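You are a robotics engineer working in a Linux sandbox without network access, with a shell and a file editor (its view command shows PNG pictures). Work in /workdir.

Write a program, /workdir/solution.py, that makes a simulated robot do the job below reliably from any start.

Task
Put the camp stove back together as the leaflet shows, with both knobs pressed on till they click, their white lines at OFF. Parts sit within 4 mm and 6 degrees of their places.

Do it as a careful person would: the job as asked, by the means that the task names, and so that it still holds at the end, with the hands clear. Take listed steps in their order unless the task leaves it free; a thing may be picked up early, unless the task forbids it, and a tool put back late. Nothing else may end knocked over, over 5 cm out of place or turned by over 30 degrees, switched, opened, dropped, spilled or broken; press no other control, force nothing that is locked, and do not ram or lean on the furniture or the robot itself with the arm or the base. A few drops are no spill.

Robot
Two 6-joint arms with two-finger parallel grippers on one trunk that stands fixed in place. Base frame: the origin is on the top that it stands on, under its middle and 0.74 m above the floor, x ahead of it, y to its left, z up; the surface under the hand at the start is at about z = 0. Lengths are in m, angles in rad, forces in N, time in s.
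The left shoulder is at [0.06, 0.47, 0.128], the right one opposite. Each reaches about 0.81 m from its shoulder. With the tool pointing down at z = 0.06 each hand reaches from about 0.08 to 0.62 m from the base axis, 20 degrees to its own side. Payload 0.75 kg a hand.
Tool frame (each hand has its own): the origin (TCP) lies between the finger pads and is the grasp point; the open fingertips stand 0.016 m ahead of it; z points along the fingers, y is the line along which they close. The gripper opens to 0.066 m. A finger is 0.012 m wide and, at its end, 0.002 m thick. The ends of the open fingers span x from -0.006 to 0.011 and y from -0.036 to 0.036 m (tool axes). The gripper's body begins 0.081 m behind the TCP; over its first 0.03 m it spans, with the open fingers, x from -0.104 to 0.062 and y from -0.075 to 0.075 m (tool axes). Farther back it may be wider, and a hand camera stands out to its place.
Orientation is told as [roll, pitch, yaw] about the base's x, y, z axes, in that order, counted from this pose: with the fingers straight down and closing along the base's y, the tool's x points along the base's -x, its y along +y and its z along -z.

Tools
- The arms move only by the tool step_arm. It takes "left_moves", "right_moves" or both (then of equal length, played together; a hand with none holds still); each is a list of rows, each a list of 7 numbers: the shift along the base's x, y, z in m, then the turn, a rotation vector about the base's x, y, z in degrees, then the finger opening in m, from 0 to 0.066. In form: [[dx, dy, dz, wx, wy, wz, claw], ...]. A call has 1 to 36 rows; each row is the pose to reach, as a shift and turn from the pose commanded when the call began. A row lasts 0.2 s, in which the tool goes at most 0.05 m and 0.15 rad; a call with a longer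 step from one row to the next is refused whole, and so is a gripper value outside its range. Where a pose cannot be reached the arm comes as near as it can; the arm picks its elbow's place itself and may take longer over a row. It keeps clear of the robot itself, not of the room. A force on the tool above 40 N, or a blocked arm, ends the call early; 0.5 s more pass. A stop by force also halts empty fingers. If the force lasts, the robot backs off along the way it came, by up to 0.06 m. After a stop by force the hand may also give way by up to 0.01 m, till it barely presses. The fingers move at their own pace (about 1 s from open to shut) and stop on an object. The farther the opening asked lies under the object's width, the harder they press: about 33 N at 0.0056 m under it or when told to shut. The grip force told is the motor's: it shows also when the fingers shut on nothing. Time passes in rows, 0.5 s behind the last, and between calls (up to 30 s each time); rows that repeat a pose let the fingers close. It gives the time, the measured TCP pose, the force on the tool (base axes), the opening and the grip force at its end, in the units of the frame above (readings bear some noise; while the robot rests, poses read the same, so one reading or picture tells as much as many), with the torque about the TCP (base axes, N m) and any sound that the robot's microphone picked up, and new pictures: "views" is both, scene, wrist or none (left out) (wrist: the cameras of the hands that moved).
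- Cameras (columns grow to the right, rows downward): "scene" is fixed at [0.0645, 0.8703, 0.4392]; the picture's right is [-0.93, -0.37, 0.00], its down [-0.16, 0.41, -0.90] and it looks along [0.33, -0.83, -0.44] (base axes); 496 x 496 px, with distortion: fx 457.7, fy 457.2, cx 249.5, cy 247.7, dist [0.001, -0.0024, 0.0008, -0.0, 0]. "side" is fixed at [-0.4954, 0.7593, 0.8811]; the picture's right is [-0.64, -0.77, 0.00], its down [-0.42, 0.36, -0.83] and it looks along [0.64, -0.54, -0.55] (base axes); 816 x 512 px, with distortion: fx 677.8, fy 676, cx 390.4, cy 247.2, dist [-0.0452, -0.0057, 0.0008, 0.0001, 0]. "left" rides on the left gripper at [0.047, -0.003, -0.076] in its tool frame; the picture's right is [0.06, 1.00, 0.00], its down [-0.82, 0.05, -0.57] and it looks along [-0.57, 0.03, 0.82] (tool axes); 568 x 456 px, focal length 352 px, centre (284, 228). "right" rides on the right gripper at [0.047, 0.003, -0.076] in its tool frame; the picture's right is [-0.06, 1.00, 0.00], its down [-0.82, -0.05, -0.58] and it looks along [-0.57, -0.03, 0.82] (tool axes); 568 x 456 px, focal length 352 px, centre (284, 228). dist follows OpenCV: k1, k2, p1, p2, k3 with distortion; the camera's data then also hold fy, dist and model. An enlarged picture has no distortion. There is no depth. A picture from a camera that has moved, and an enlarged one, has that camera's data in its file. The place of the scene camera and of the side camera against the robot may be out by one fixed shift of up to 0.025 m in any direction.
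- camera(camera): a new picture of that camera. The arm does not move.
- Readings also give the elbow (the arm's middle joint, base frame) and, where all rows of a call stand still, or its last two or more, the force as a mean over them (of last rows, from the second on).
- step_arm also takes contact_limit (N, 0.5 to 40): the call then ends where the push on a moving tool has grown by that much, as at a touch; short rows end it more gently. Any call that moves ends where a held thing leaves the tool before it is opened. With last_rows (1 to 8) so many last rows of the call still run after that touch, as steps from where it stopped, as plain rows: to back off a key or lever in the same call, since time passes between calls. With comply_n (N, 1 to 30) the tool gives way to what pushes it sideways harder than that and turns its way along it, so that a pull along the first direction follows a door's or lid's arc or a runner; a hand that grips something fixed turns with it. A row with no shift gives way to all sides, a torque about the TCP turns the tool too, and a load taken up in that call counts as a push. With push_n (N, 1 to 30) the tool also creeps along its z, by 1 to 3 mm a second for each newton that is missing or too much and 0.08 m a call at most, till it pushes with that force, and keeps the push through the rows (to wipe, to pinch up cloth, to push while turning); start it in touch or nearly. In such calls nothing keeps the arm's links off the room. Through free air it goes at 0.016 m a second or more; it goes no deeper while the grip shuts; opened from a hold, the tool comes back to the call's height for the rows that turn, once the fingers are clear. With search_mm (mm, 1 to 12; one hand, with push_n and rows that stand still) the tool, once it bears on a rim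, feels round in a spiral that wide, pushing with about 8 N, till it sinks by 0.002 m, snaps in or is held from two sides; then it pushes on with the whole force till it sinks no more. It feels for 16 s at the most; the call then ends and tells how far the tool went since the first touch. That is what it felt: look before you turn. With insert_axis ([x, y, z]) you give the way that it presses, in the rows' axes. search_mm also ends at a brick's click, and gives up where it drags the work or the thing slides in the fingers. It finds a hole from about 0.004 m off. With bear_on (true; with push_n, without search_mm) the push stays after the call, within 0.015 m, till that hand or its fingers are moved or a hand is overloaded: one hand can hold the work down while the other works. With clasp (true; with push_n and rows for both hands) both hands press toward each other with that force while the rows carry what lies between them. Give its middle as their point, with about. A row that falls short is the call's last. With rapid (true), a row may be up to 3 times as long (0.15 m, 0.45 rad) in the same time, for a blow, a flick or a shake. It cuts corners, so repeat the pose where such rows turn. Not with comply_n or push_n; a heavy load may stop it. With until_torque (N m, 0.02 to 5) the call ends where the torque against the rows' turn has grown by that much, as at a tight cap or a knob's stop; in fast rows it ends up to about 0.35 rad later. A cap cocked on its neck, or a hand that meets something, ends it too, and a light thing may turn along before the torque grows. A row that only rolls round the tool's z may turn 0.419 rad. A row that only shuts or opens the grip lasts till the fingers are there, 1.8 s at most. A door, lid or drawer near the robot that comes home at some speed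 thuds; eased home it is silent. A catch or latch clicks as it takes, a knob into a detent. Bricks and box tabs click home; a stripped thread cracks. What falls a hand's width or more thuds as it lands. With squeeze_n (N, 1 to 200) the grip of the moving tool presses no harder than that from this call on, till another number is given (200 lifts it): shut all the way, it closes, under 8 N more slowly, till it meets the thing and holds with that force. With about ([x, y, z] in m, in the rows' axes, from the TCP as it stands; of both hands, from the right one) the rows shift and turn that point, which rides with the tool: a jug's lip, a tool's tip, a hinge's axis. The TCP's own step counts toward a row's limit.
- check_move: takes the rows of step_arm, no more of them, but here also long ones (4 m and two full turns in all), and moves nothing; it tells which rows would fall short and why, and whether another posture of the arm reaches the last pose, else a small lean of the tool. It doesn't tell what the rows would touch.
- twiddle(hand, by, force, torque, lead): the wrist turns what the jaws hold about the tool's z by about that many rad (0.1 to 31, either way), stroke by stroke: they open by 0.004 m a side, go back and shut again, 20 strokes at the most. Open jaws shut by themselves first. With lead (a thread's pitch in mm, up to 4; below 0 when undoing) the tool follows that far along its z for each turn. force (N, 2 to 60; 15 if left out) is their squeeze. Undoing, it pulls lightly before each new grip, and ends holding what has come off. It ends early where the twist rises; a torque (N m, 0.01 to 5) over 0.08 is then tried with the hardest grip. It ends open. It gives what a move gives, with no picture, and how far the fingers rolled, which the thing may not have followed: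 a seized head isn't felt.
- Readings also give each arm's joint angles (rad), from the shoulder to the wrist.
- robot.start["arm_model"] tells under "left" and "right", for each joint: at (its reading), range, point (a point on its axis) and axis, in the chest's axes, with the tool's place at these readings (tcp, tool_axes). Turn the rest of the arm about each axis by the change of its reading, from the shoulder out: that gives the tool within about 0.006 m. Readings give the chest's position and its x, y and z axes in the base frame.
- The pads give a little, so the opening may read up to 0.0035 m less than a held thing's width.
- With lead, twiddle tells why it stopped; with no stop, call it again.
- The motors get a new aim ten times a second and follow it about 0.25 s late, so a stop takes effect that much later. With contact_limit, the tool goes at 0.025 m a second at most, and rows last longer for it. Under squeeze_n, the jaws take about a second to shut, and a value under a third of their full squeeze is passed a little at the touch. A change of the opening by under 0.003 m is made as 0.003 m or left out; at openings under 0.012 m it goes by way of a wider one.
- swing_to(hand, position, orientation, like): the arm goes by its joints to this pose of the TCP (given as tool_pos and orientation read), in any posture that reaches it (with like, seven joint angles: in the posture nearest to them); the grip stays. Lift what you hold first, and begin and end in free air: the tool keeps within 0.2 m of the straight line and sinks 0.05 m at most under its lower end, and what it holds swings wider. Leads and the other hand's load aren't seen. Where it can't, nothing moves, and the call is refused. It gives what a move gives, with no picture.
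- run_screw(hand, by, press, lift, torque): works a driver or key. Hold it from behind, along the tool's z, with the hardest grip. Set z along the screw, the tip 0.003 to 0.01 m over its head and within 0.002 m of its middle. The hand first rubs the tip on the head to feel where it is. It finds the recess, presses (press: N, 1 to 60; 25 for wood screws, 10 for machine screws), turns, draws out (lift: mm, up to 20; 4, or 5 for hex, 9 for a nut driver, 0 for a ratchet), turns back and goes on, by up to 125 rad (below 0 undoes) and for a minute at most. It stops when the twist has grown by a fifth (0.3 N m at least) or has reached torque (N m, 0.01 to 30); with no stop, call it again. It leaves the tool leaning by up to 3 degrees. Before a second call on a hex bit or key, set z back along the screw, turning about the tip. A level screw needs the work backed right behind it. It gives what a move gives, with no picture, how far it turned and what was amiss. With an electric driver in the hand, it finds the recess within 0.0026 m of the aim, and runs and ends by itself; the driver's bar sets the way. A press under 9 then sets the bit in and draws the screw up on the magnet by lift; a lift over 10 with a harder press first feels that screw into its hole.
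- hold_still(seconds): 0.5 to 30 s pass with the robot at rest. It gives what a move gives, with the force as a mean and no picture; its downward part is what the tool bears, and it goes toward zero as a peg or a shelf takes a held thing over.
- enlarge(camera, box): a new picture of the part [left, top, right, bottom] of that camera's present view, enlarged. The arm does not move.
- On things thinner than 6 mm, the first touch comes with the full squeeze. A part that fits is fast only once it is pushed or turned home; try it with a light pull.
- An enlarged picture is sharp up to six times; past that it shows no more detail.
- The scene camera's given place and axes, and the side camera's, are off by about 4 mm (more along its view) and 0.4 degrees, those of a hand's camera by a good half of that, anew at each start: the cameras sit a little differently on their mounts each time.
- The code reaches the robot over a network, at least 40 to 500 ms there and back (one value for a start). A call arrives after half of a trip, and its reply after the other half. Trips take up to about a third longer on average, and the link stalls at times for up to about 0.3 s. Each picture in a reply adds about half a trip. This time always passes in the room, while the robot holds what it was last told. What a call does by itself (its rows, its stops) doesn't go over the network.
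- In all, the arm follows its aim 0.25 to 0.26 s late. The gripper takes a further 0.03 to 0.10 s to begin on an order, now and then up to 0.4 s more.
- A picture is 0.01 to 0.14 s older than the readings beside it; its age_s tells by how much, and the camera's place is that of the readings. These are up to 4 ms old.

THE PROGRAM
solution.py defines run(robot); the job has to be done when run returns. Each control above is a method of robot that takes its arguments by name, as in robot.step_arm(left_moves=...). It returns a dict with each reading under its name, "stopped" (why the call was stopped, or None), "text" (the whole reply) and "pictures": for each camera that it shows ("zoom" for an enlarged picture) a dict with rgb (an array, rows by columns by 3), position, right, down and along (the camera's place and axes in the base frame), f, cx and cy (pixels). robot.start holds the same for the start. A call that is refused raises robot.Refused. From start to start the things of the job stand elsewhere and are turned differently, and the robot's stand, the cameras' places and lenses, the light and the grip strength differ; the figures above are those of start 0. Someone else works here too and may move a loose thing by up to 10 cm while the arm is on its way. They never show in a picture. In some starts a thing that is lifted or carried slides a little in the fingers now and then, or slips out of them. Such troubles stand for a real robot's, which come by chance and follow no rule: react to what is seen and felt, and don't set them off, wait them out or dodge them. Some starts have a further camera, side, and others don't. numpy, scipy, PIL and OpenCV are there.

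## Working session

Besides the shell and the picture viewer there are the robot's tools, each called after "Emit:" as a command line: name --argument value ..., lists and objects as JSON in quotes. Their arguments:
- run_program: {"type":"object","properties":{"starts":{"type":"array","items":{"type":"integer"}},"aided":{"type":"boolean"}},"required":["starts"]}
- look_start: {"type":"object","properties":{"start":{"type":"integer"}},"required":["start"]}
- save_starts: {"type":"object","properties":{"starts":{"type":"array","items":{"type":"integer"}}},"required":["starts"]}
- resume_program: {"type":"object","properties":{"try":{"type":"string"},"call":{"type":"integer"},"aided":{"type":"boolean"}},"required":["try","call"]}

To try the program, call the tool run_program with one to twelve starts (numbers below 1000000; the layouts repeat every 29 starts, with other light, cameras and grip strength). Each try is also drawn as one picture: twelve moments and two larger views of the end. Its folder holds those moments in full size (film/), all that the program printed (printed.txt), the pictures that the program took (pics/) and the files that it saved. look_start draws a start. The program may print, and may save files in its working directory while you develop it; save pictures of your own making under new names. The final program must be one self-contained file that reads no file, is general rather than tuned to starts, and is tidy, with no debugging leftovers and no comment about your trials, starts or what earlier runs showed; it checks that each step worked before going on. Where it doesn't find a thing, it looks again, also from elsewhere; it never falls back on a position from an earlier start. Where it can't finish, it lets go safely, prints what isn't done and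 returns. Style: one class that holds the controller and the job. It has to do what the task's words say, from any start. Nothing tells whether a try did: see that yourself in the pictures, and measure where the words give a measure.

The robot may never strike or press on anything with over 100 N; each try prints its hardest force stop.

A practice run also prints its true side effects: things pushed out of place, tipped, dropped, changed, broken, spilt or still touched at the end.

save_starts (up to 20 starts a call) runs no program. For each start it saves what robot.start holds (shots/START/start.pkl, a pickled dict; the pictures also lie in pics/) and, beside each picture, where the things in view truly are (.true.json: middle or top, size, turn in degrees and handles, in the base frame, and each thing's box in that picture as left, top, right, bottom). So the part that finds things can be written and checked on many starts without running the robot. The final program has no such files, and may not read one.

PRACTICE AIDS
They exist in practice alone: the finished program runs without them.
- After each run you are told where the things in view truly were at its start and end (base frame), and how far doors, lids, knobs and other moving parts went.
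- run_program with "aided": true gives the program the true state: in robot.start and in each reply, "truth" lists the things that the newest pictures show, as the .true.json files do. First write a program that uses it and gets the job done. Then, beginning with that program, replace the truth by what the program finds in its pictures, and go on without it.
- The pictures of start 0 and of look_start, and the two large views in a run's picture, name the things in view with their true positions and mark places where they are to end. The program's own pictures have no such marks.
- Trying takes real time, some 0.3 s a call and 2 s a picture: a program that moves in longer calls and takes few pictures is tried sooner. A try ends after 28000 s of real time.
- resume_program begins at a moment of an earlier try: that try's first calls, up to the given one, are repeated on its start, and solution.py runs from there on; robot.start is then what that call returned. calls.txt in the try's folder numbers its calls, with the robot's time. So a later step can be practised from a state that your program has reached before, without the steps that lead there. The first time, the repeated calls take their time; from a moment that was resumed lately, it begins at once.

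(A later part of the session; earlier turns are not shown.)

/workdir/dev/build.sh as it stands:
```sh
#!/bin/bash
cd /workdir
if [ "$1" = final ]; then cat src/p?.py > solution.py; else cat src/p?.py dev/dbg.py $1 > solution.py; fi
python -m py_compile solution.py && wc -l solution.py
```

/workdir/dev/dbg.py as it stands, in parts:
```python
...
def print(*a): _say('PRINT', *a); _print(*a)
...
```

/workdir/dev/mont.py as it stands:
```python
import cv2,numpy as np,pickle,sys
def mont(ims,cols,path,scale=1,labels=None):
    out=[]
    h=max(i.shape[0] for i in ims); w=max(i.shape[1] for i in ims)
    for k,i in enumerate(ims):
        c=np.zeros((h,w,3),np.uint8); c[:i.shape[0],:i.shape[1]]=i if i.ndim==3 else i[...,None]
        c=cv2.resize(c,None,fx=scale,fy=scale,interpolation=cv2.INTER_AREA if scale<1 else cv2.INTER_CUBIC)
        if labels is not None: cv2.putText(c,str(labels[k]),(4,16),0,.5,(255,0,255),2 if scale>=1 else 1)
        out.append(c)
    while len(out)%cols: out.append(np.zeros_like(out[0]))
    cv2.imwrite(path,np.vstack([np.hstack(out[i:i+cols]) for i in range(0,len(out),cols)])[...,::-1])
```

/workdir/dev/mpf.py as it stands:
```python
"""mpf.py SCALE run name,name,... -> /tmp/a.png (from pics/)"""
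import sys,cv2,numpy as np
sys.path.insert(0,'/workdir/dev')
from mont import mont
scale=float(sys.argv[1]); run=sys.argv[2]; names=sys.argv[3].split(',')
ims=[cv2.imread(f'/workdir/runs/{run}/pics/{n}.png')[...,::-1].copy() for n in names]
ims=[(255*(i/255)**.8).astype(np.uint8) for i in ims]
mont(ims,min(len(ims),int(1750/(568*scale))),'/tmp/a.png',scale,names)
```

View /tmp/a.png

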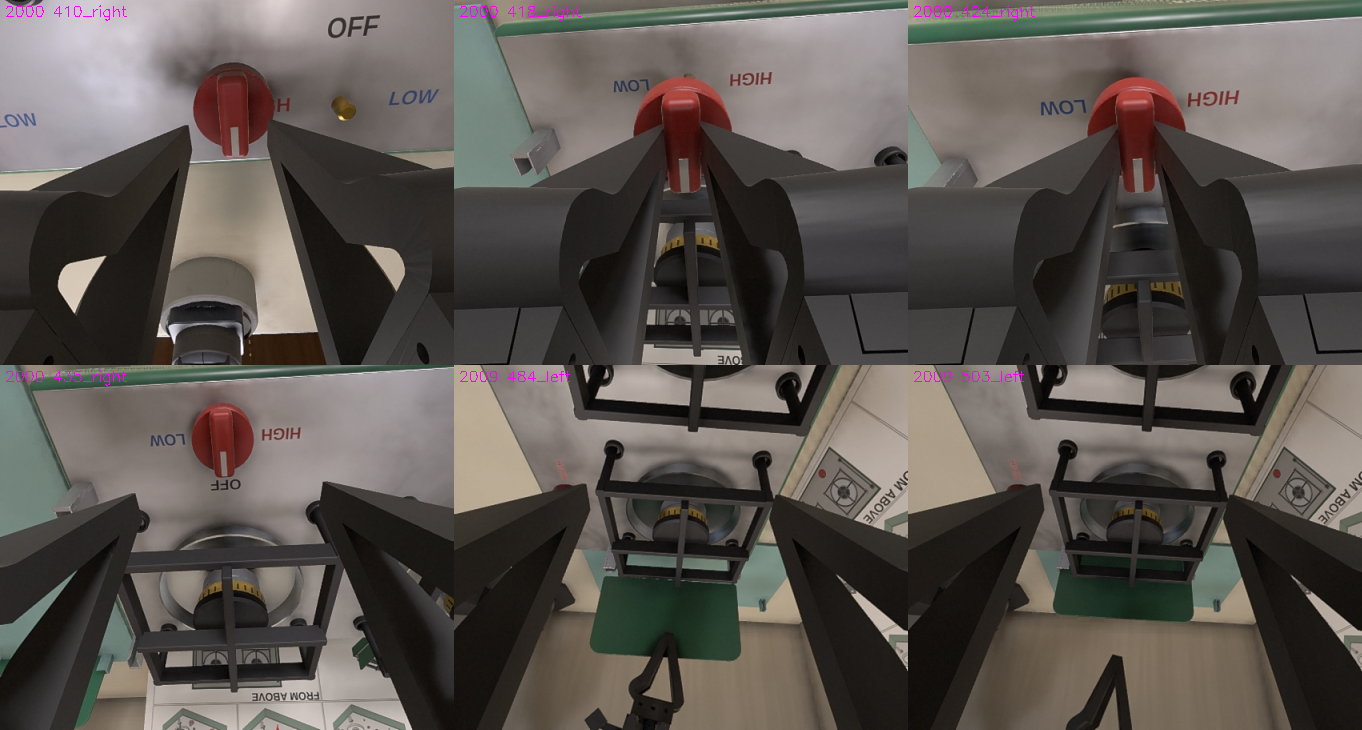

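```bash
cd /workdir && ls runs | awk -F_ '{print $1}' | uniq -c | tr '\n' ' '; echo; grep -h "Setback" runs/0{1[6-9],2[0-7],32}_*/printed.txt | sed -E 's/^.*Setback with the (left|right) //' | cut -c1-70 | sort | uniq -c | sort -rn | head -50; echo; grep -l "slipped" runs/*/printed.txt | tr '\n' ' '
cp solution.py /tmp/final_032.py; md5sum solution.py
cat > solution.py <<'E'
def run(robot):
    print(robot.start['stopped'], robot.start.get('heard'))
    print(robot.start['text'][:1500])
E
```

```text
      1 002       1 004       1 005       2 006       1 007      12 008       4 009       1 010       2 011       1 012       1 013       1 014       1 015       4 016       8 017       1 018       2 019       8 020      12 021       2 022       2 023      10 024      12 025      12 026      12 027       1 029       6 030       6 031      12 032 
     11 pan support: the fingers missed it
      3 knob: it is not where it was
      3 burner base: it is not where it was
      2 wind shield: it slipped out of the fingers
      2 pan support: it is not where it was
      2 drip ring: it is not where it was
      2 burner disc: it slipped out of the fingers
      1 pan support: it slipped out of the fingers
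      1 flame ring: it slipped out of the fingers
      1 drip ring: it slipped out of the fingers
      1 burner base: something next to it was moved
      1 burner base: a pose is out of reach

runs/027_start1013/printed.txt runs/027_start1016/printed.txt runs/027_start1028/printed.txt runs/027_start1031/printed.txt runs/030_start4/printed.txt runs/031_start4/printed.txt runs/032_start2005/printed.txt 468e0e8558e4dbfca50dc781062c76f4  solution.py
```

Emit:
resume_program --try "032_start2000" --call 385

```text
start 2000: the program ran to its end; ended at 490 s after 0 calls; force stops 1, the hardest at 43 N; side effects: st knob is still touched; picture: runs/033_start2000/film.png
truly, at the start (base frame, m): steel drip ring middle [0.235, 0.35, 0.017], turned -49.0 degrees; grey burner base middle [0.215, 0.484, 0.018], turned -167.0 degrees; brass flame ring middle [0.325, 0.481, 0.019], turned -95.0 degrees; black burner disc middle [0.404, 0.474, 0.018], turned -95.0 degrees; black pan support middle [0.448, 0.34, 0.042], turned -95.0 degrees; green wind shield middle [0.563, 0.37, 0.056], turned -5.0 degrees; steel drip ring middle [0.264, -0.309, 0.017], turned -90.0 degrees; grey burner base middle [0.219, -0.444, 0.018], turned -90.0 degrees; brass flame ring middle [0.299, -0.444, 0.019], turned -90.0 degrees; black burner disc middle [0.533, -0.492, 0.008], turned -80.0 degrees; black pan support middle [0.434, -0.314, 0.042], turned -90.0 degrees; green wind shield middle [0.546, -0.354, 0.056], turned 0.0 degrees; red gas knob middle [0.515, 0.446, 0.021], turned 116.0 degrees; red gas knob middle [0.468, -0.49, 0.018], turned 96.0 degrees; green camp stove middle [0.324, 0.011, 0.048], turned -90.0 degrees; stove leaflet middle [0.583,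 0.013, 0.133], turned -92.0 degrees
truly, at the end (base frame, m): steel drip ring middle [0.351, 0.11, 0.069], turned -78.0 degrees; grey burner base middle [0.352, 0.11, 0.08], turned 136.0 degrees; brass flame ring middle [0.352, 0.109, 0.092], turned -148.0 degrees; black burner disc middle [0.351, 0.109, 0.102], turned 153.0 degrees; black pan support middle [0.352, 0.11, 0.094], turned -180.0 degrees; green wind shield middle [0.563, 0.37, 0.056], turned -5.0 degrees; steel drip ring middle [0.351, -0.087, 0.069], turned -75.0 degrees; grey burner base middle [0.351, -0.087, 0.08], turned -51.0 degrees; brass flame ring middle [0.352, -0.087, 0.092], turned -48.0 degrees; black burner disc middle [0.352, -0.088, 0.102], turned -79.0 degrees; black pan support middle [0.352, -0.088, 0.094], turned 0.0 degrees; green wind shield middle [0.546, -0.354, 0.056], turned 0.0 degrees; red gas knob middle [0.229, 0.109, 0.073], turned -90.0 degrees; red gas knob middle [0.229, -0.087, 0.073], turned -89.0 degrees; green camp stove middle [0.324, 0.011, 0.048], turned -90.0 degrees; left stove parts board middle [0.392, 0.385, 0.017], turned -95.0 degrees
stopped in row 8 (right hand): the force on the tool passed its limit at 43 N (the readings are from after the stop); the commanded pose is now the measured one snap
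time_s: 490.3
left_tool_pos: [0.3607, 0.3346, 0.2163]
left_orientation: [-0.049, -0.011, -0.389]
left_contact_force: [3.1, -0.9, 3.3]
left_mean force: [0.74, -0.26, 0.11]
left_moment: [0.1, 0.22, -0.03]
left_gripper_width: 0.0661
left_gripper_force: 0.1
left_joint angles: [0.394, -0.105, 0.0, 1.731, 0.049, 1.504, 0.0]
left_elbow: [0.086, 0.4588, 0.4328]
right_tool_pos: [0.2339, -0.0898, 0.0911]
right_orientation: [-0.019, -0.052, -0.024]
right_contact_force: [0.8, -0.1, -1.5]
right_mean force: [-1.1, -4.62, 12.78]
right_moment: [0.15, 0.03, 0.0]
right_gripper_width: 0.011
right_gripper_force: 23.0
right_joint angles: [1.169, 0.274, 0.0, 1.672, -0.059, 1.196, 1.215]
right_elbow: [0.1141, -0.3421, 0.4012]
right joints allow a turn about the tool's z of: [1.745, -4.189]
the right tool went since the first touch: [0.0011, -0.0005, -0.0011]
chest position: [0.0002, -0.0, 0.1279]
chest axes: [[1.0, 0.0, 0.0], [0.0, 1.0, 0.0], [0.0, 0.0, 1.0]]
heard: snap
stops so far: 1, the hardest at 43 N
stopped in row 8 (right hand): the force on the tool passed its limit at 43 N (the readings are from after the stop); the commanded pose is now the measured one
```

```bash
cd /workdir && dev/build.sh final && md5sum solution.py /tmp/final_032.py
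```

```text
1562 solution.py
468e0e8558e4dbfca50dc781062c76f4  solution.py
468e0e8558e4dbfca50dc781062c76f4  /tmp/final_032.py
```

Emit:
run_program --starts '[2012,2013,2014,2015,2016,2017,2018,2019,2020,2021,2022,2023]'

```text
start 2012: the program ran to its end; ended at 612 s after 435 calls; force stops 0; side effects: none; picture: runs/034_start2012/film.png
truly, at the start (base frame, m): steel drip ring middle [0.248, 0.322, 0.017], turned -134.0 degrees; grey burner base middle [0.206, 0.486, 0.018], turned 19.0 degrees; brass flame ring middle [0.311, 0.469, 0.019], turned -91.0 degrees; black burner disc middle [0.391, 0.467, 0.018], turned -91.0 degrees; black pan support middle [0.454, 0.322, 0.042], turned 168.0 degrees; green wind shield middle [0.556, 0.374, 0.056], turned -1.0 degrees; steel drip ring middle [0.264, -0.309, 0.017], turned -90.0 degrees; grey burner base middle [0.064, -0.334, 0.01], turned 91.0 degrees; brass flame ring middle [0.245, -0.472, 0.017], turned 111.0 degrees; black burner disc middle [0.379, -0.444, 0.018], turned -90.0 degrees; black pan support middle [0.434, -0.314, 0.042], turned -90.0 degrees; green wind shield middle [0.546, -0.354, 0.056], turned 0.0 degrees; red gas knob middle [0.471, 0.466, 0.021], turned -91.0 degrees; red gas knob middle [0.488, -0.439, 0.021], turned 109.0 degrees; green camp stove middle [0.324, 0.011, 0.048], turned -90.0 degrees; left stove parts board middle [0.384, 0.377, 0.017], turned -91.0 degrees
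truly, at the end (base frame, m): steel drip ring middle [0.352, 0.108, 0.069], turned -150.0 degrees; grey burner base middle [0.351, 0.11, 0.08], turned -17.0 degrees; brass flame ring middle [0.352, 0.11, 0.092], turned -137.0 degrees; black burner disc middle [0.352, 0.11, 0.102], turned -92.0 degrees; black pan support middle [0.351, 0.11, 0.094], turned 90.0 degrees; green wind shield middle [0.345, 0.204, 0.108], turned 90.0 degrees; steel drip ring middle [0.352, -0.086, 0.069], turned -78.0 degrees; grey burner base middle [0.351, -0.087, 0.08], turned 152.0 degrees; brass flame ring middle [0.351, -0.088, 0.092], turned 157.0 degrees; black burner disc middle [0.351, -0.088, 0.102], turned -115.0 degrees; black pan support middle [0.352, -0.087, 0.094], turned 0.0 degrees; green wind shield middle [0.344, -0.182, 0.108], turned -90.0 degrees; red gas knob middle [0.229, 0.109, 0.073], turned -91.0 degrees; red gas knob middle [0.229, -0.087, 0.073], turned -90.0 degrees; right stove parts board middle [0.374, -0.354, 0.017], turned -90.0 degrees; left stove parts board middle [0.39, 0.377, 0.017], turned -91.0 degrees
The stove is assembled.

start 2013: the program ran to its end; ended at 811 s after 533 calls; force stops 0; side effects: none; picture: runs/034_start2013/film.png
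truly, at the start (base frame, m): steel drip ring middle [0.2, 0.334, 0.017], turned 84.0 degrees; grey burner base middle [0.195, 0.469, 0.018], turned 142.0 degrees; brass flame ring middle [0.3, 0.465, 0.019], turned -88.0 degrees; black burner disc middle [0.38, 0.468, 0.018], turned -88.0 degrees; black pan support middle [0.427, 0.315, 0.042], turned 99.0 degrees; green wind shield middle [0.55, 0.385, 0.056], turned 2.0 degrees; steel drip ring middle [0.29, -0.308, 0.017], turned -92.0 degrees; grey burner base middle [0.24, -0.442, 0.018], turned -92.0 degrees; brass flame ring middle [0.32, -0.444, 0.019], turned -92.0 degrees; black burner disc middle [0.494, -0.458, 0.016], turned 92.0 degrees; black pan support middle [0.459, -0.319, 0.042], turned -92.0 degrees; green wind shield middle [0.57, -0.363, 0.056], turned -2.0 degrees; red gas knob middle [0.491, 0.489, 0.021], turned 14.0 degrees; red gas knob middle [0.565, -0.487, 0.021], turned -4.0 degrees; green camp stove middle [0.324, 0.011, 0.048], turned -90.0 degrees; left stove parts board middle [0.378, 0.378, 0.017], turned -88.0 degrees
truly, at the end (base frame, m): steel drip ring middle [0.352, 0.109, 0.069], turned 85.0 degrees; grey burner base middle [0.351, 0.109, 0.08], turned 121.0 degrees; brass flame ring middle [0.352, 0.109, 0.092], turned -133.0 degrees; black burner disc middle [0.352, 0.109, 0.102], turned -36.0 degrees; black pan support middle [0.352, 0.11, 0.094], turned 0.0 degrees; green wind shield middle [0.345, 0.205, 0.108], turned 90.0 degrees; steel drip ring middle [0.352, -0.088, 0.069], turned -82.0 degrees; grey burner base middle [0.352, -0.087, 0.08], turned -38.0 degrees; brass flame ring middle [0.351, -0.087, 0.092], turned -41.0 degrees; black burner disc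 middle [0.35, -0.088, 0.102], turned 76.0 degrees; black pan support middle [0.353, -0.086, 0.094], turned 0.0 degrees; green wind shield middle [0.343, -0.183, 0.108], turned -90.0 degrees; red gas knob middle [0.229, 0.109, 0.073], turned -90.0 degrees; red gas knob middle [0.229, -0.087, 0.073], turned -90.0 degrees; right stove parts board middle [0.403, -0.357, 0.017], turned -92.0 degrees; left stove parts board middle [0.381, 0.379, 0.017], turned -88.0 degrees
Setback with the left burner disc: it slipped out of the fingers
Setback with the left knob: it is not where it was
The stove is assembled.

start 2014: the program ran to its end; ended at 913 s after 676 calls; force stops 1, the hardest at 40 N; side effects: none; picture: runs/034_start2014/film.png
truly, at the start (base frame, m): steel drip ring middle [0.258, 0.283, 0.017], turned -156.0 degrees; grey burner base middle [0.231, 0.427, 0.017], turned 116.0 degrees; brass flame ring middle [0.35, 0.427, 0.019], turned -86.0 degrees; black burner disc middle [0.43, 0.433, 0.018], turned -86.0 degrees; black pan support middle [0.494, 0.307, 0.042], turned -86.0 degrees; green wind shield middle [0.603, 0.355, 0.056], turned 4.0 degrees; steel drip ring middle [0.314, -0.359, 0.017], turned -90.0 degrees; grey burner base middle [0.226, -0.482, 0.016], turned -178.0 degrees; brass flame ring middle [0.349, -0.494, 0.019], turned -90.0 degrees; black burner disc middle [0.432, -0.54, 0.012], turned 132.0 degrees; black pan support middle [0.484, -0.364, 0.042], turned -90.0 degrees; green wind shield middle [0.596, -0.404, 0.056], turned 0.0 degrees; red gas knob middle [0.531, 0.429, 0.021], turned 143.0 degrees; red gas knob middle [0.551, -0.493, 0.021], turned 165.0 degrees; green camp stove middle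 [0.374, -0.039, 0.048], turned -90.0 degrees; left stove parts board middle [0.431, 0.343, 0.017], turned -86.0 degrees
truly, at the end (base frame, m): steel drip ring middle [0.404, 0.058, 0.069], turned -168.0 degrees; grey burner base middle [0.404, 0.058, 0.08], turned 160.0 degrees; brass flame ring middle [0.404, 0.058, 0.092], turned -117.0 degrees; black burner disc middle [0.403, 0.057, 0.102], turned -79.0 degrees; black pan support middle [0.404, 0.058, 0.094], turned 180.0 degrees; green wind shield middle [0.396, 0.155, 0.108], turned 90.0 degrees; steel drip ring middle [0.404, -0.138, 0.069], turned -79.0 degrees; grey burner base middle [0.405, -0.137, 0.08], turned 176.0 degrees; brass flame ring middle [0.403, -0.137, 0.092], turned -33.0 degrees; black burner disc middle [0.403, -0.136, 0.102], turned 95.0 degrees; black pan support middle [0.404, -0.137, 0.094], turned -90.0 degrees; green wind shield middle [0.396, -0.235, 0.108], turned -90.0 degrees; red gas knob middle [0.073, 0.011, 0.018], turned 121.0 degrees; red gas knob middle [0.282, -0.138, 0.073], turned -90.0 degrees; right stove parts board middle [0.428, -0.404, 0.017], turned -90.0 degrees; left stove parts board middle [0.431, 0.343, 0.017], turned -86.0 degrees
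Setback with the right knob: it is not where it was
Setback with the right knob: it is not where it was
Setback with the right knob: stopped in row 3 (right hand): the force on the tool passed its limit at 40 N (the readings are from after the stop); the commanded pose is now the measured one
Setback with the right knob: it is nowhere to be seen
Setback with the right knob: it is not where it was
Setback with the right knob: it is not where it was
Setback with the right knob: it is nowhere to be seen
Setback with the right knob: it is not where it was
Setback with the right knob: it is not where it was
Setback with the right knob: it is nowhere to be seen
Setback with the right knob: it is not where it was
The stove is assembled.

start 2015: the program ran to its end; ended at 684 s after 519 calls; force stops 0; side effects: none; picture: runs/034_start2015/film.png
truly, at the start (base frame, m): steel drip ring middle [0.267, 0.339, 0.017], turned -111.0 degrees; grey burner base middle [0.255, 0.467, 0.018], turned -86.0 degrees; brass flame ring middle [0.335, 0.473, 0.019], turned -86.0 degrees; black burner disc middle [0.415, 0.478, 0.018], turned -86.0 degrees; black pan support middle [0.479, 0.352, 0.042], turned -86.0 degrees; green wind shield middle [0.588, 0.4, 0.056], turned 4.0 degrees; steel drip ring middle [0.319, -0.314, 0.017], turned -90.0 degrees; grey burner base middle [0.215, -0.264, 0.01], turned -175.0 degrees; brass flame ring middle [0.354, -0.449, 0.019], turned -90.0 degrees; black burner disc middle [0.467, -0.473, 0.016], turned -95.0 degrees; black pan support middle [0.489, -0.319, 0.042], turned -90.0 degrees; green wind shield middle [0.601, -0.36, 0.056], turned 0.0 degrees; red gas knob middle [0.483, 0.469, 0.021], turned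 -29.0 degrees; red gas knob middle [0.543, -0.462, 0.021], turned 121.0 degrees; green camp stove middle [0.374, 0.011, 0.048], turned -90.0 degrees; left stove parts board middle [0.416, 0.388, 0.017], turned -86.0 degrees
truly, at the end (base frame, m): steel drip ring middle [0.402, 0.11, 0.069], turned -145.0 degrees; grey burner base middle [0.402, 0.108, 0.08], turned -129.0 degrees; brass flame ring middle [0.401, 0.109, 0.092], turned -132.0 degrees; black burner disc middle [0.401, 0.109, 0.102], turned -146.0 degrees; black pan support middle [0.401, 0.11, 0.094], turned -90.0 degrees; green wind shield middle [0.394, 0.204, 0.108], turned 90.0 degrees; steel drip ring middle [0.401, -0.087, 0.069], turned -58.0 degrees; grey burner base middle [0.402, -0.087, 0.08], turned 180.0 degrees; brass flame ring middle [0.402, -0.088, 0.092], turned -45.0 degrees; black burner disc middle [0.401, -0.088, 0.102], turned -103.0 degrees; black pan support middle [0.401, -0.087, 0.094], turned 0.0 degrees; green wind shield middle [0.394, -0.183, 0.108], turned -90.0 degrees; red gas knob middle [0.279, 0.109, 0.073], turned -90.0 degrees; red gas knob middle [0.279, -0.087, 0.073], turned -90.0 degrees; right stove parts board middle [0.43, -0.358, 0.017], turned -90.0 degrees; left stove parts board middle [0.416, 0.386, 0.017], turned -86.0 degrees
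Setback with the left drip ring: it is not where it was
Setback with the left burner disc: it slipped out of the fingers
Setback with the right pan support: it slipped out of the fingers
The stove is assembled.

start 2016: the program ran to its end; ended at 757 s after 545 calls; force stops 0; side effects: none; picture: runs/034_start2016/film.png
truly, at the start (base frame, m): steel drip ring middle [0.261, 0.244, 0.017], turned -16.0 degrees; grey burner base middle [0.213, 0.367, 0.014], turned -164.0 degrees; brass flame ring middle [0.345, 0.365, 0.019], turned -91.0 degrees; black burner disc middle [0.425, 0.364, 0.018], turned -91.0 degrees; black pan support middle [0.478, 0.233, 0.042], turned -91.0 degrees; green wind shield middle [0.59, 0.271, 0.056], turned -1.0 degrees; steel drip ring middle [0.335, -0.405, 0.017], turned -93.0 degrees; grey burner base middle [0.255, -0.517, 0.018], turned 127.0 degrees; brass flame ring middle [0.363, -0.542, 0.019], turned -93.0 degrees; black burner disc middle [0.437, -0.592, 0.012], turned 19.0 degrees; black pan support middle [0.504, -0.42, 0.042], turned -93.0 degrees; green wind shield middle [0.614, -0.465, 0.056], turned -3.0 degrees; red gas knob middle [0.554, 0.366, 0.021], turned 17.0 degrees; red gas knob middle [0.558, -0.594, 0.019], turned -167.0 degrees; left stove parts board middle [0.418, 0.274, 0.017], turned -91.0 degrees; green camp stove middle [0.374, -0.089, 0.048], turned -90.0 degrees
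truly, at the end (base frame, m): steel drip ring middle [0.402, 0.01, 0.069], turned -45.0 degrees; grey burner base middle [0.402, 0.009, 0.08], turned -61.0 degrees; brass flame ring middle [0.402, 0.009, 0.092], turned -127.0 degrees; black burner disc middle [0.403, 0.009, 0.102], turned -77.0 degrees; black pan support middle [0.401, 0.01, 0.094], turned -180.0 degrees; green wind shield middle [0.395, 0.105, 0.108], turned 90.0 degrees; steel drip ring middle [0.402, -0.187, 0.069], turned -67.0 degrees; grey burner base middle [0.402, -0.187, 0.08], turned -174.0 degrees; brass flame ring middle [0.402, -0.187, 0.092], turned -32.0 degrees; black burner disc middle [0.401, -0.187, 0.102], turned 0.0 degrees; black pan support middle [0.403, -0.186, 0.094], turned -90.0 degrees; green wind shield middle [0.395, -0.283, 0.108], turned -90.0 degrees; red gas knob middle [0.279, 0.009, 0.073], turned -90.0 degrees; red gas knob middle [0.279, -0.187, 0.073], turned -90.0 degrees; left stove parts board middle [0.423, 0.273, 0.017], turned -91.0 degrees; right stove parts board middle [0.448, -0.456, 0.017], turned -93.0 degrees
Setback with the left burner base: it slipped out of the fingers
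Setback with the left burner base: it would not go into its seat
Setback with the right wind shield: it slipped out of the fingers
The stove is assembled.

start 2017: the program ran to its end; ended at 545 s after 466 calls; force stops 0; side effects: none; picture: runs/034_start2017/film.png
truly, at the start (base frame, m): steel drip ring middle [0.311, 0.285, 0.017], turned 164.0 degrees; grey burner base middle [0.251, 0.433, 0.018], turned 154.0 degrees; brass flame ring middle [0.336, 0.42, 0.019], turned -74.0 degrees; black burner disc middle [0.429, 0.426, 0.018], turned -85.0 degrees; black pan support middle [0.495, 0.302, 0.042], turned -85.0 degrees; green wind shield middle [0.603, 0.351, 0.056], turned 5.0 degrees; steel drip ring middle [0.327, -0.358, 0.017], turned -93.0 degrees; grey burner base middle [0.275, -0.49, 0.018], turned -93.0 degrees; brass flame ring middle [0.354, -0.494, 0.019], turned -93.0 degrees; black burner disc middle [0.429, -0.545, 0.012], turned 75.0 degrees; black pan support middle [0.497, -0.373, 0.042], turned -93.0 degrees; green wind shield middle [0.606, -0.419, 0.056], turned -3.0 degrees; red gas knob middle [0.509, 0.433, 0.021], turned -85.0 degrees; red gas knob middle [0.534, -0.537, 0.021], turned -171.0 degrees; green camp stove middle [0.374, -0.039, 0.048], turned -90.0 degrees; left stove parts board middle [0.432, 0.337, 0.017], turned -85.0 degrees
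truly, at the end (base frame, m): steel drip ring middle [0.401, 0.059, 0.069], turned 145.0 degrees; grey burner base middle [0.402, 0.06, 0.08], turned 115.0 degrees; brass flame ring middle [0.402, 0.06, 0.092], turned -114.0 degrees; black burner disc middle [0.402, 0.059, 0.102], turned -73.0 degrees; black pan support middle [0.403, 0.058, 0.094], turned -180.0 degrees; green wind shield middle [0.393, 0.156, 0.108], turned 90.0 degrees; steel drip ring middle [0.402, -0.138, 0.069], turned -79.0 degrees; grey burner base middle [0.402, -0.136, 0.08], turned -38.0 degrees; brass flame ring middle [0.402, -0.136, 0.092], turned -51.0 degrees; black burner disc middle [0.402, -0.135, 0.102], turned 34.0 degrees; black pan support middle [0.401, -0.138, 0.094], turned -90.0 degrees; green wind shield middle [0.393, -0.233, 0.108], turned -90.0 degrees; red gas knob middle [0.279, 0.059, 0.073], turned -90.0 degrees; red gas knob middle [0.279, -0.137, 0.073], turned -90.0 degrees; right stove parts board middle [0.435, -0.409, 0.017], turned -93.0 degrees; left stove parts board middle [0.432, 0.337, 0.017], turned -85.0 degrees
Setback with the right drip ring: it is not where it was
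The stove is assembled.

start 2018: the program ran to its end; ended at 582 s after 491 calls; force stops 1, the hardest at 41 N; side effects: none; picture: runs/034_start2018/film.png
truly, at the start (base frame, m): steel drip ring middle [0.271, 0.282, 0.017], turned -90.0 degrees; grey burner base middle [0.145, 0.345, 0.01], turned -130.0 degrees; brass flame ring middle [0.263, 0.396, 0.017], turned 77.0 degrees; black burner disc middle [0.387, 0.416, 0.018], turned -90.0 degrees; black pan support middle [0.441, 0.286, 0.042], turned -90.0 degrees; green wind shield middle [0.553, 0.325, 0.056], turned 0.0 degrees; steel drip ring middle [0.264, -0.366, 0.017], turned -88.0 degrees; grey burner base middle [0.238, -0.47, 0.018], turned 97.0 degrees; brass flame ring middle [0.304, -0.499, 0.019], turned -88.0 degrees; black burner disc middle [0.44, -0.518, 0.016], turned 34.0 degrees; black pan support middle [0.434, -0.364, 0.042], turned -88.0 degrees; green wind shield middle [0.547, -0.4, 0.056], turned 2.0 degrees; red gas knob middle [0.453, 0.397, 0.021], turned -17.0 degrees; red gas knob middle [0.541, -0.533, 0.018], turned -134.0 degrees; green camp stove middle [0.324, -0.039, 0.048], turned -90.0 degrees; left stove parts board middle [0.381, 0.326, 0.017], turned -90.0 degrees
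truly, at the end (base frame, m): steel drip ring middle [0.351, 0.06, 0.069], turned -97.0 degrees; grey burner base middle [0.352, 0.059, 0.08], turned -170.0 degrees; brass flame ring middle [0.353, 0.059, 0.092], turned 41.0 degrees; black burner disc middle [0.353, 0.058, 0.102], turned -58.0 degrees; black pan support middle [0.351, 0.06, 0.094], turned -90.0 degrees; green wind shield middle [0.345, 0.157, 0.108], turned 90.0 degrees; steel drip ring middle [0.352, -0.138, 0.069], turned -56.0 degrees; grey burner base middle [0.352, -0.137, 0.08], turned 142.0 degrees; brass flame ring middle [0.352, -0.137, 0.092], turned -31.0 degrees; black burner disc middle [0.351, -0.137, 0.102], turned 124.0 degrees; black pan support middle [0.353, -0.137, 0.094], turned 0.0 degrees; green wind shield middle [0.345, -0.233, 0.108], turned -90.0 degrees; red gas knob middle [0.229, 0.059, 0.073], turned -90.0 degrees; red gas knob middle [0.229, -0.137, 0.073], turned -90.0 degrees; left stove parts board middle [0.386, 0.326, 0.017], turned -91.0 degrees; right stove parts board middle [0.376, -0.406, 0.017], turned -88.0 degrees
The stove is assembled.

start 2019: the program ran to its end; ended at 621 s after 451 calls; force stops 0; side effects: none; picture: runs/034_start2019/film.png
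truly, at the start (base frame, m): steel drip ring middle [0.314, 0.271, 0.017], turned -87.0 degrees; grey burner base middle [0.155, 0.33, 0.01], turned -144.0 degrees; brass flame ring middle [0.302, 0.392, 0.017], turned -57.0 degrees; black burner disc middle [0.42, 0.412, 0.018], turned -87.0 degrees; black pan support middle [0.483, 0.286, 0.042], turned -87.0 degrees; green wind shield middle [0.592, 0.332, 0.056], turned 3.0 degrees; steel drip ring middle [0.341, -0.367, 0.017], turned -95.0 degrees; grey burner base middle [0.14, -0.311, 0.01], turned -71.0 degrees; brass flame ring middle [0.294, -0.54, 0.015], turned -22.0 degrees; black burner disc middle [0.445, -0.511, 0.018], turned -95.0 degrees; black pan support middle [0.51, -0.386, 0.042], turned -95.0 degrees; green wind shield middle [0.619, -0.435, 0.056], turned -5.0 degrees; red gas knob middle [0.5, 0.417, 0.021], turned -87.0 degrees; red gas knob middle [0.552, -0.531, 0.021], turned 105.0 degrees; green camp stove middle [0.374, -0.039, 0.048], turned -90.0 degrees; left stove parts board middle [0.421, 0.322, 0.017], turned -87.0 degrees
truly, at the end (base frame, m): steel drip ring middle [0.401, 0.06, 0.069], turned -102.0 degrees; grey burner base middle [0.402, 0.059, 0.08], turned -130.0 degrees; brass flame ring middle [0.402, 0.059, 0.092], turned -89.0 degrees; black burner disc middle [0.402, 0.06, 0.102], turned -85.0 degrees; black pan support middle [0.401, 0.06, 0.094], turned 180.0 degrees; green wind shield middle [0.395, 0.155, 0.108], turned 90.0 degrees; steel drip ring middle [0.402, -0.137, 0.069], turned -79.0 degrees; grey burner base middle [0.401, -0.137, 0.08], turned -88.0 degrees; brass flame ring middle [0.401, -0.138, 0.092], turned 9.0 degrees; black burner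 disc middle [0.4, -0.138, 0.102], turned -116.0 degrees; black pan support middle [0.401, -0.138, 0.094], turned -90.0 degrees; green wind shield middle [0.393, -0.233, 0.108], turned -90.0 degrees; red gas knob middle [0.279, 0.059, 0.073], turned -90.0 degrees; red gas knob middle [0.279, -0.137, 0.073], turned -90.0 degrees; left stove parts board middle [0.425, 0.322, 0.017], turned -87.0 degrees; right stove parts board middle [0.449, -0.422, 0.017], turned -95.0 degrees
The stove is assembled.

start 2020: the program ran to its end; ended at 692 s after 533 calls; force stops 0; side effects: none; picture: runs/034_start2020/film.png
truly, at the start (base frame, m): steel drip ring middle [0.239, 0.266, 0.017], turned -98.0 degrees; grey burner base middle [0.266, 0.382, 0.018], turned -122.0 degrees; brass flame ring middle [0.349, 0.416, 0.019], turned -90.0 degrees; black burner disc middle [0.429, 0.416, 0.018], turned -90.0 degrees; black pan support middle [0.445, 0.267, 0.042], turned 9.0 degrees; green wind shield middle [0.596, 0.326, 0.056], turned 0.0 degrees; steel drip ring middle [0.316, -0.355, 0.017], turned -90.0 degrees; grey burner base middle [0.272, -0.49, 0.018], turned -90.0 degrees; brass flame ring middle [0.352, -0.49, 0.019], turned -90.0 degrees; black burner disc middle [0.432, -0.49, 0.018], turned -90.0 degrees; black pan support middle [0.486, -0.36, 0.042], turned -90.0 degrees; green wind shield middle [0.599, -0.4, 0.056], turned 0.0 degrees; red gas knob middle [0.527, 0.431, 0.021], turned -12.0 degrees; red gas knob middle [0.534, -0.515, 0.021], turned -52.0 degrees; green camp stove middle [0.374, -0.039, 0.048], turned -90.0 degrees; left stove parts board middle [0.424, 0.326, 0.017], turned -90.0 degrees
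truly, at the end (base frame, m): steel drip ring middle [0.401, 0.059, 0.069], turned -110.0 degrees; grey burner base middle [0.402, 0.059, 0.08], turned -167.0 degrees; brass flame ring middle [0.402, 0.06, 0.092], turned -147.0 degrees; black burner disc middle [0.401, 0.06, 0.102], turned -89.0 degrees; black pan support middle [0.403, 0.059, 0.094], turned -90.0 degrees; green wind shield middle [0.393, 0.157, 0.108], turned 90.0 degrees; steel drip ring middle [0.402, -0.136, 0.069], turned -71.0 degrees; grey burner base middle [0.401, -0.137, 0.08], turned -41.0 degrees; brass flame ring middle [0.401, -0.138, 0.092], turned -43.0 degrees; black burner disc middle [0.4, -0.138, 0.102], turned -104.0 degrees; black pan support middle [0.402, -0.138, 0.094], turned -90.0 degrees; green wind shield middle [0.395, -0.233, 0.108], turned -90.0 degrees; red gas knob middle [0.279, 0.059, 0.073], turned -90.0 degrees; red gas knob middle [0.279, -0.137, 0.073], turned -90.0 degrees; right stove parts board middle [0.426, -0.4, 0.017], turned -90.0 degrees; left stove parts board middle [0.426, 0.326, 0.017], turned -90.0 degrees
Setback with the left burner base: it is not where it was
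Setback with the right wind shield: it slipped out of the fingers
The stove is assembled.

start 2021: the program ran to its end; ended at 297 s after 217 calls; force stops 0; side effects: none; picture: runs/034_start2021/film.png
truly, at the start (base frame, m): steel drip ring middle [0.202, 0.315, 0.017], turned 106.0 degrees; grey burner base middle [0.215, 0.491, 0.018], turned 13.0 degrees; brass flame ring middle [0.299, 0.466, 0.019], turned -90.0 degrees; black burner disc middle [0.379, 0.466, 0.018], turned -90.0 degrees; black pan support middle [0.434, 0.336, 0.042], turned -90.0 degrees; green wind shield middle [0.546, 0.376, 0.056], turned 0.0 degrees; steel drip ring middle [0.282, -0.299, 0.017], turned -94.0 degrees; grey burner base middle [0.091, -0.196, 0.01], turned 179.0 degrees; brass flame ring middle [0.253, -0.445, 0.017], turned 55.0 degrees; black burner disc middle [0.388, -0.442, 0.018], turned -94.0 degrees; black pan support middle [0.451, -0.316, 0.042], turned -94.0 degrees; green wind shield middle [0.56, -0.363, 0.056], turned -4.0 degrees; red gas knob middle [0.459, 0.466, 0.021], turned -90.0 degrees; red gas knob middle [0.46, -0.476, 0.021], turned 16.0 degrees; green camp stove middle [0.324, 0.011, 0.048], turned -90.0 degrees; left stove parts board middle [0.374, 0.376, 0.017], turned -90.0 degrees
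truly, at the end (base frame, m): steel drip ring middle [0.351, 0.109, 0.069], turned 109.0 degrees; grey burner base middle [0.353, 0.109, 0.08], turned -34.0 degrees; brass flame ring middle [0.299, 0.466, 0.019], turned -90.0 degrees; black burner disc middle [0.379, 0.466, 0.018], turned -90.0 degrees; black pan support middle [0.434, 0.336, 0.042], turned -90.0 degrees; green wind shield middle [0.546, 0.376, 0.056], turned 0.0 degrees; steel drip ring middle [0.351, -0.087, 0.069], turned -87.0 degrees; grey burner base middle [0.118, -0.149, 0.01], turned -40.0 degrees; brass flame ring middle [0.253, -0.445, 0.017], turned 55.0 degrees; black burner disc middle [0.388, -0.442, 0.018], turned -94.0 degrees; black pan support middle [0.451, -0.316, 0.042], turned -94.0 degrees; green wind shield middle [0.56, -0.363, 0.056], turned -4.0 degrees; red gas knob middle [0.459, 0.466, 0.021], turned -90.0 degrees; red gas knob middle [0.46, -0.477, 0.021], turned 16.0 degrees; left stove parts board middle [0.374, 0.376, 0.017], turned -90.0 degrees; right stove parts board middle [0.389, -0.351, 0.017], turned -94.0 degrees
Setback with the left drip ring: it slipped out of the fingers
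Setback with the right burner base: it slipped out of the fingers
Setback with the right burner base: there is no room to take it
Setback with the right burner base: there is no room to take it
Setback with the right burner base: there is no room to take it
Setback with the right burner base: there is no room to take it
Setback with the right burner base: there is no room to take it
Setback with the right burner base: there is no room to take it
Setback with the right burner base: there is no room to take it
Setback with the right burner base: there is no room to take it
Setback with the right burner base: there is no room to take it
Setback with the right burner base: there is no room to take it
Setback with the right burner base: there is no room to take it
Setback with the right burner base: there is no room to take it
Setback with the right burner base: there is no room to take it
Setback with the right burner base: there is no room to take it
Stopped: the right burner base could not be put in its place
Not done: right burner base, left flame ring, right flame ring, left burner disc, right burner disc, left pan support, right pan support, left knob, right knob, left wind shield, right wind shield

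start 2022: the program ran to its end; ended at 730 s after 459 calls; force stops 0; side effects: none; picture: runs/034_start2022/film.png
truly, at the start (base frame, m): steel drip ring middle [0.294, 0.306, 0.017], turned 142.0 degrees; grey burner base middle [0.163, 0.362, 0.01], turned 64.0 degrees; brass flame ring middle [0.361, 0.427, 0.019], turned -92.0 degrees; black burner disc middle [0.441, 0.424, 0.018], turned -92.0 degrees; black pan support middle [0.491, 0.292, 0.042], turned -92.0 degrees; green wind shield middle [0.604, 0.327, 0.056], turned -2.0 degrees; steel drip ring middle [0.33, -0.358, 0.017], turned -96.0 degrees; grey burner base middle [0.115, -0.298, 0.01], turned -44.0 degrees; brass flame ring middle [0.35, -0.496, 0.019], turned -96.0 degrees; black burner disc middle [0.429, -0.505, 0.018], turned -96.0 degrees; black pan support middle [0.498, -0.382, 0.042], turned -96.0 degrees; green wind shield middle [0.605, -0.435, 0.056], turned -6.0 degrees; red gas knob middle [0.542, 0.401, 0.021], turned 47.0 degrees; red gas knob middle [0.501, -0.487, 0.021], turned 157.0 degrees; green camp stove middle [0.374, -0.039, 0.048], turned -90.0 degrees; left stove parts board middle [0.432, 0.334, 0.017], turned -92.0 degrees
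truly, at the end (base frame, m): steel drip ring middle [0.402, 0.06, 0.069], turned 131.0 degrees; grey burner base middle [0.402, 0.06, 0.08], turned -17.0 degrees; brass flame ring middle [0.401, 0.06, 0.092], turned -123.0 degrees; black burner disc middle [0.401, 0.06, 0.102], turned -72.0 degrees; black pan support middle [0.401, 0.06, 0.094], turned -180.0 degrees; green wind shield middle [0.395, 0.155, 0.108], turned 90.0 degrees; steel drip ring middle [0.402, -0.138, 0.069], turned -81.0 degrees; grey burner base middle [0.402, -0.137, 0.08], turned -70.0 degrees; brass flame ring middle [0.402, -0.138, 0.092], turned -53.0 degrees; black burner disc middle [0.401, -0.138, 0.102], turned -115.0 degrees; black pan support middle [0.401, -0.136, 0.094], turned -90.0 degrees; green wind shield middle [0.395, -0.232, 0.108], turned -90.0 degrees; red gas knob middle [0.279, 0.059, 0.073], turned -91.0 degrees; red gas knob middle [0.279, -0.137, 0.073], turned -90.0 degrees; left stove parts board middle [0.433, 0.334, 0.017], turned -92.0 degrees; right stove parts board middle [0.436, -0.416, 0.017], turned -97.0 degrees
Setback with the right knob: it is not where it was
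The stove is assembled.

start 2023: the program ran to its end; ended at 629 s after 502 calls; force stops 0; side effects: none; picture: runs/034_start2023/film.png
truly, at the start (base frame, m): steel drip ring middle [0.325, 0.282, 0.017], turned -88.0 degrees; grey burner base middle [0.175, 0.38, 0.01], turned -161.0 degrees; brass flame ring middle [0.356, 0.418, 0.019], turned -88.0 degrees; black burner disc middle [0.435, 0.42, 0.018], turned -88.0 degrees; black pan support middle [0.494, 0.292, 0.042], turned -88.0 degrees; green wind shield middle [0.605, 0.335, 0.056], turned 2.0 degrees; steel drip ring middle [0.318, -0.367, 0.017], turned -86.0 degrees; grey burner base middle [0.17, -0.326, 0.01], turned 176.0 degrees; brass flame ring middle [0.363, -0.499, 0.019], turned -86.0 degrees; black burner disc middle [0.443, -0.494, 0.018], turned -86.0 degrees; black pan support middle [0.488, -0.36, 0.042], turned -86.0 degrees; green wind shield middle [0.603, -0.392, 0.056], turned 4.0 degrees; red gas knob middle [0.515, 0.422, 0.021], turned -88.0 degrees; red gas knob middle [0.538, -0.528, 0.019], turned -1.0 degrees; green camp stove middle [0.374, -0.039, 0.048], turned -90.0 degrees; left stove parts board middle [0.433, 0.33, 0.017], turned -88.0 degrees
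truly, at the end (base frame, m): steel drip ring middle [0.402, 0.059, 0.069], turned -101.0 degrees; grey burner base middle [0.401, 0.059, 0.08], turned -146.0 degrees; brass flame ring middle [0.401, 0.06, 0.092], turned -119.0 degrees; black burner disc middle [0.401, 0.06, 0.102], turned -66.0 degrees; black pan support middle [0.402, 0.059, 0.094], turned 180.0 degrees; green wind shield middle [0.395, 0.154, 0.108], turned 90.0 degrees; steel drip ring middle [0.402, -0.138, 0.069], turned -72.0 degrees; grey burner base middle [0.402, -0.137, 0.08], turned -167.0 degrees; brass flame ring middle [0.401, -0.137, 0.092], turned -37.0 degrees; black burner disc middle [0.401, -0.137, 0.102], turned -110.0 degrees; black pan support middle [0.402, -0.138, 0.094], turned -90.0 degrees; green wind shield middle [0.393, -0.231, 0.108], turned -90.0 degrees; red gas knob middle [0.279, 0.059, 0.073], turned -90.0 degrees; red gas knob middle [0.279, -0.137, 0.073], turned -89.0 degrees; left stove parts board middle [0.437, 0.33, 0.017], turned -88.0 degrees; right stove parts board middle [0.434, -0.404, 0.017], turned -86.0 degrees
Setback with the left burner base: it is not where it was
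The stove is assembled.
```

View /workdir/runs/034_start2014/film.png

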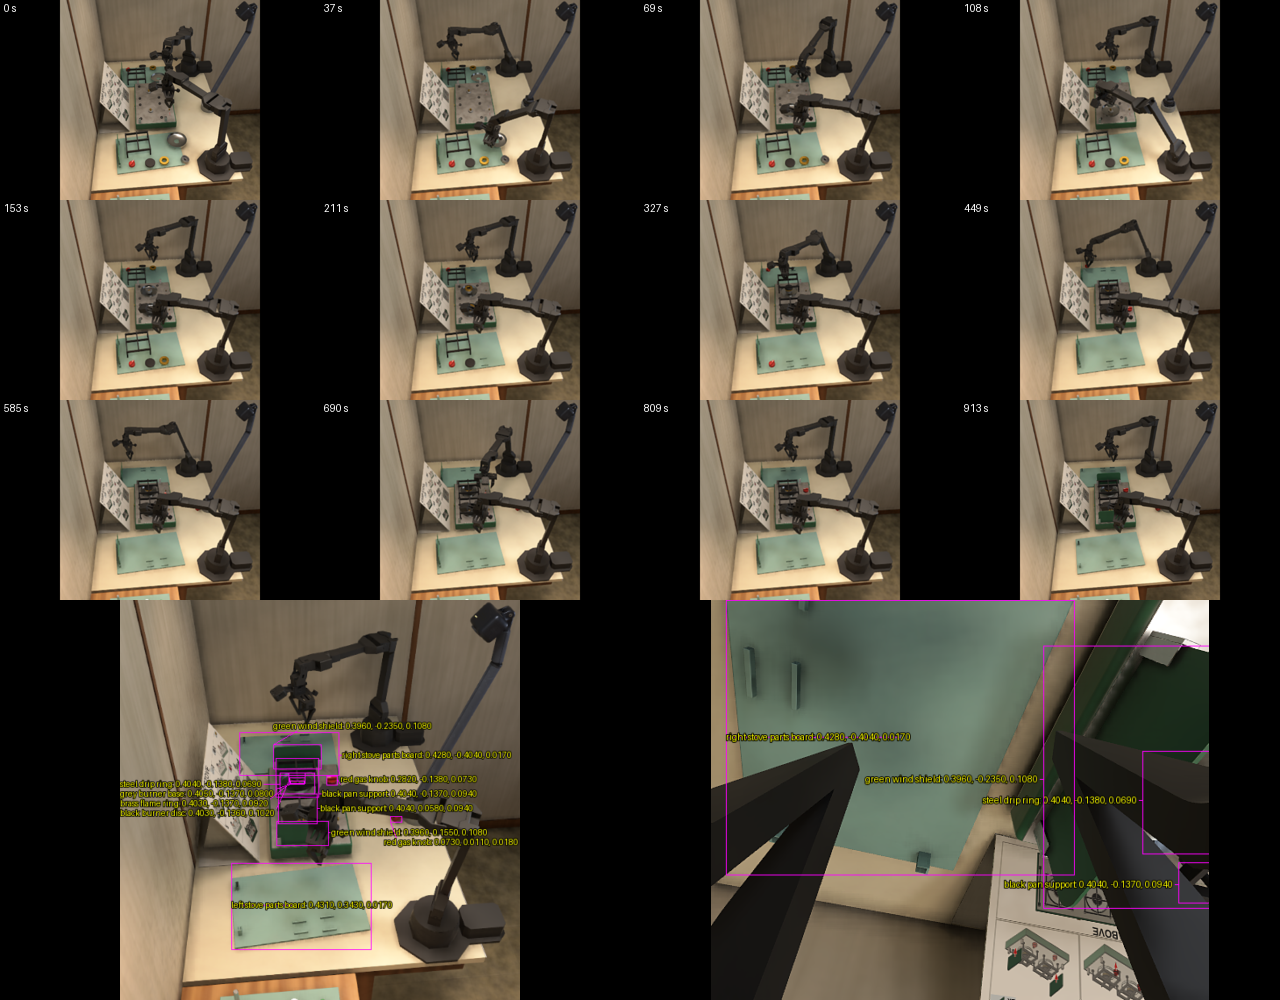

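```bash
cd /workdir; ls runs/034_start2014/pics | grep png | awk -F_ '$1>300' | sed 's/.png//' | tr '\n' ' '; echo; python - <<'E'
L=[l.split() for l in open('runs/034_start2014/calls.txt')]
t=[float(l[1]) for l in L]
print([(L[i][0],L[i][1],round(t[i]-t[i-1],1)) for i in range(300,len(L)) if t[i]-t[i-1]>4.5])
E
```

```text
308_right 315_right 322_right 326_right 330_left 332_left 356_left 359_left 361_left 371_left 383_left 391_left 394_right 396_right 418_right 420_right 427_right 433_right 435_right 459_right 461_right 477_right 479_right 481_right 483_right 486_right 488_right 490_right 492_right 494_right 496_right 498_right 500_right 502_right 508_right 510_right 516_right 522_right 525_right 527_right 529_right 531_right 533_right 535_right 537_right 539_right 542_right 544_right 546_right 548_right 553_right 555_right 561_right 563_right 570_right 572_right 574_right 576_right 578_right 581_right 583_right 585_right 587_right 589_right 591_right 593_right 595_right 600_right 602_right 609_right 611_right 613_right 622_right 627_right 635_right 639_left 642_left 651_left 651_right 656_left 656_right 667_left 667_right 671_left 671_right 675_left 675_right 680_right 683_right 695_left 695_right 701_left 701_right 709_left 709_right 713_left 713_right 718_left 718_right 727_left 727_right 731_left 731_right 
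[('305', '368.9', 5.6), ('329', '400.6', 6.9), ('344', '423.3', 11.2), ('349', '432.8', 5.4), ('364', '454.3', 5.6), ('383', '483.8', 6.3), ('431', '541.9', 6.2), ('435', '554.1', 6.3), ('437', '561.0', 6.1), ('468', '609.1', 6.3), ('474', '621.3', 6.2), ('478', '633.4', 6.1), ('480', '640.2', 6.0), ('505', '679.9', 6.0), ('513', '695.8', 6.0), ('519', '707.8', 6.0), ('523', '719.6', 5.7), ('525', '726.0', 5.6), ('550', '765.5', 5.7), ('582', '808.7', 5.4), ('638', '876.4', 4.7)]
```

```bash
cd /workdir && python dev/mpf.py 0.6 034_start2014 356_left,361_left,371_left,383_left,391_left,394_right,396_right,418_right,420_right,427_right,433_right,435_right,459_right,461_right,477_right
```

```text
(no output)
```

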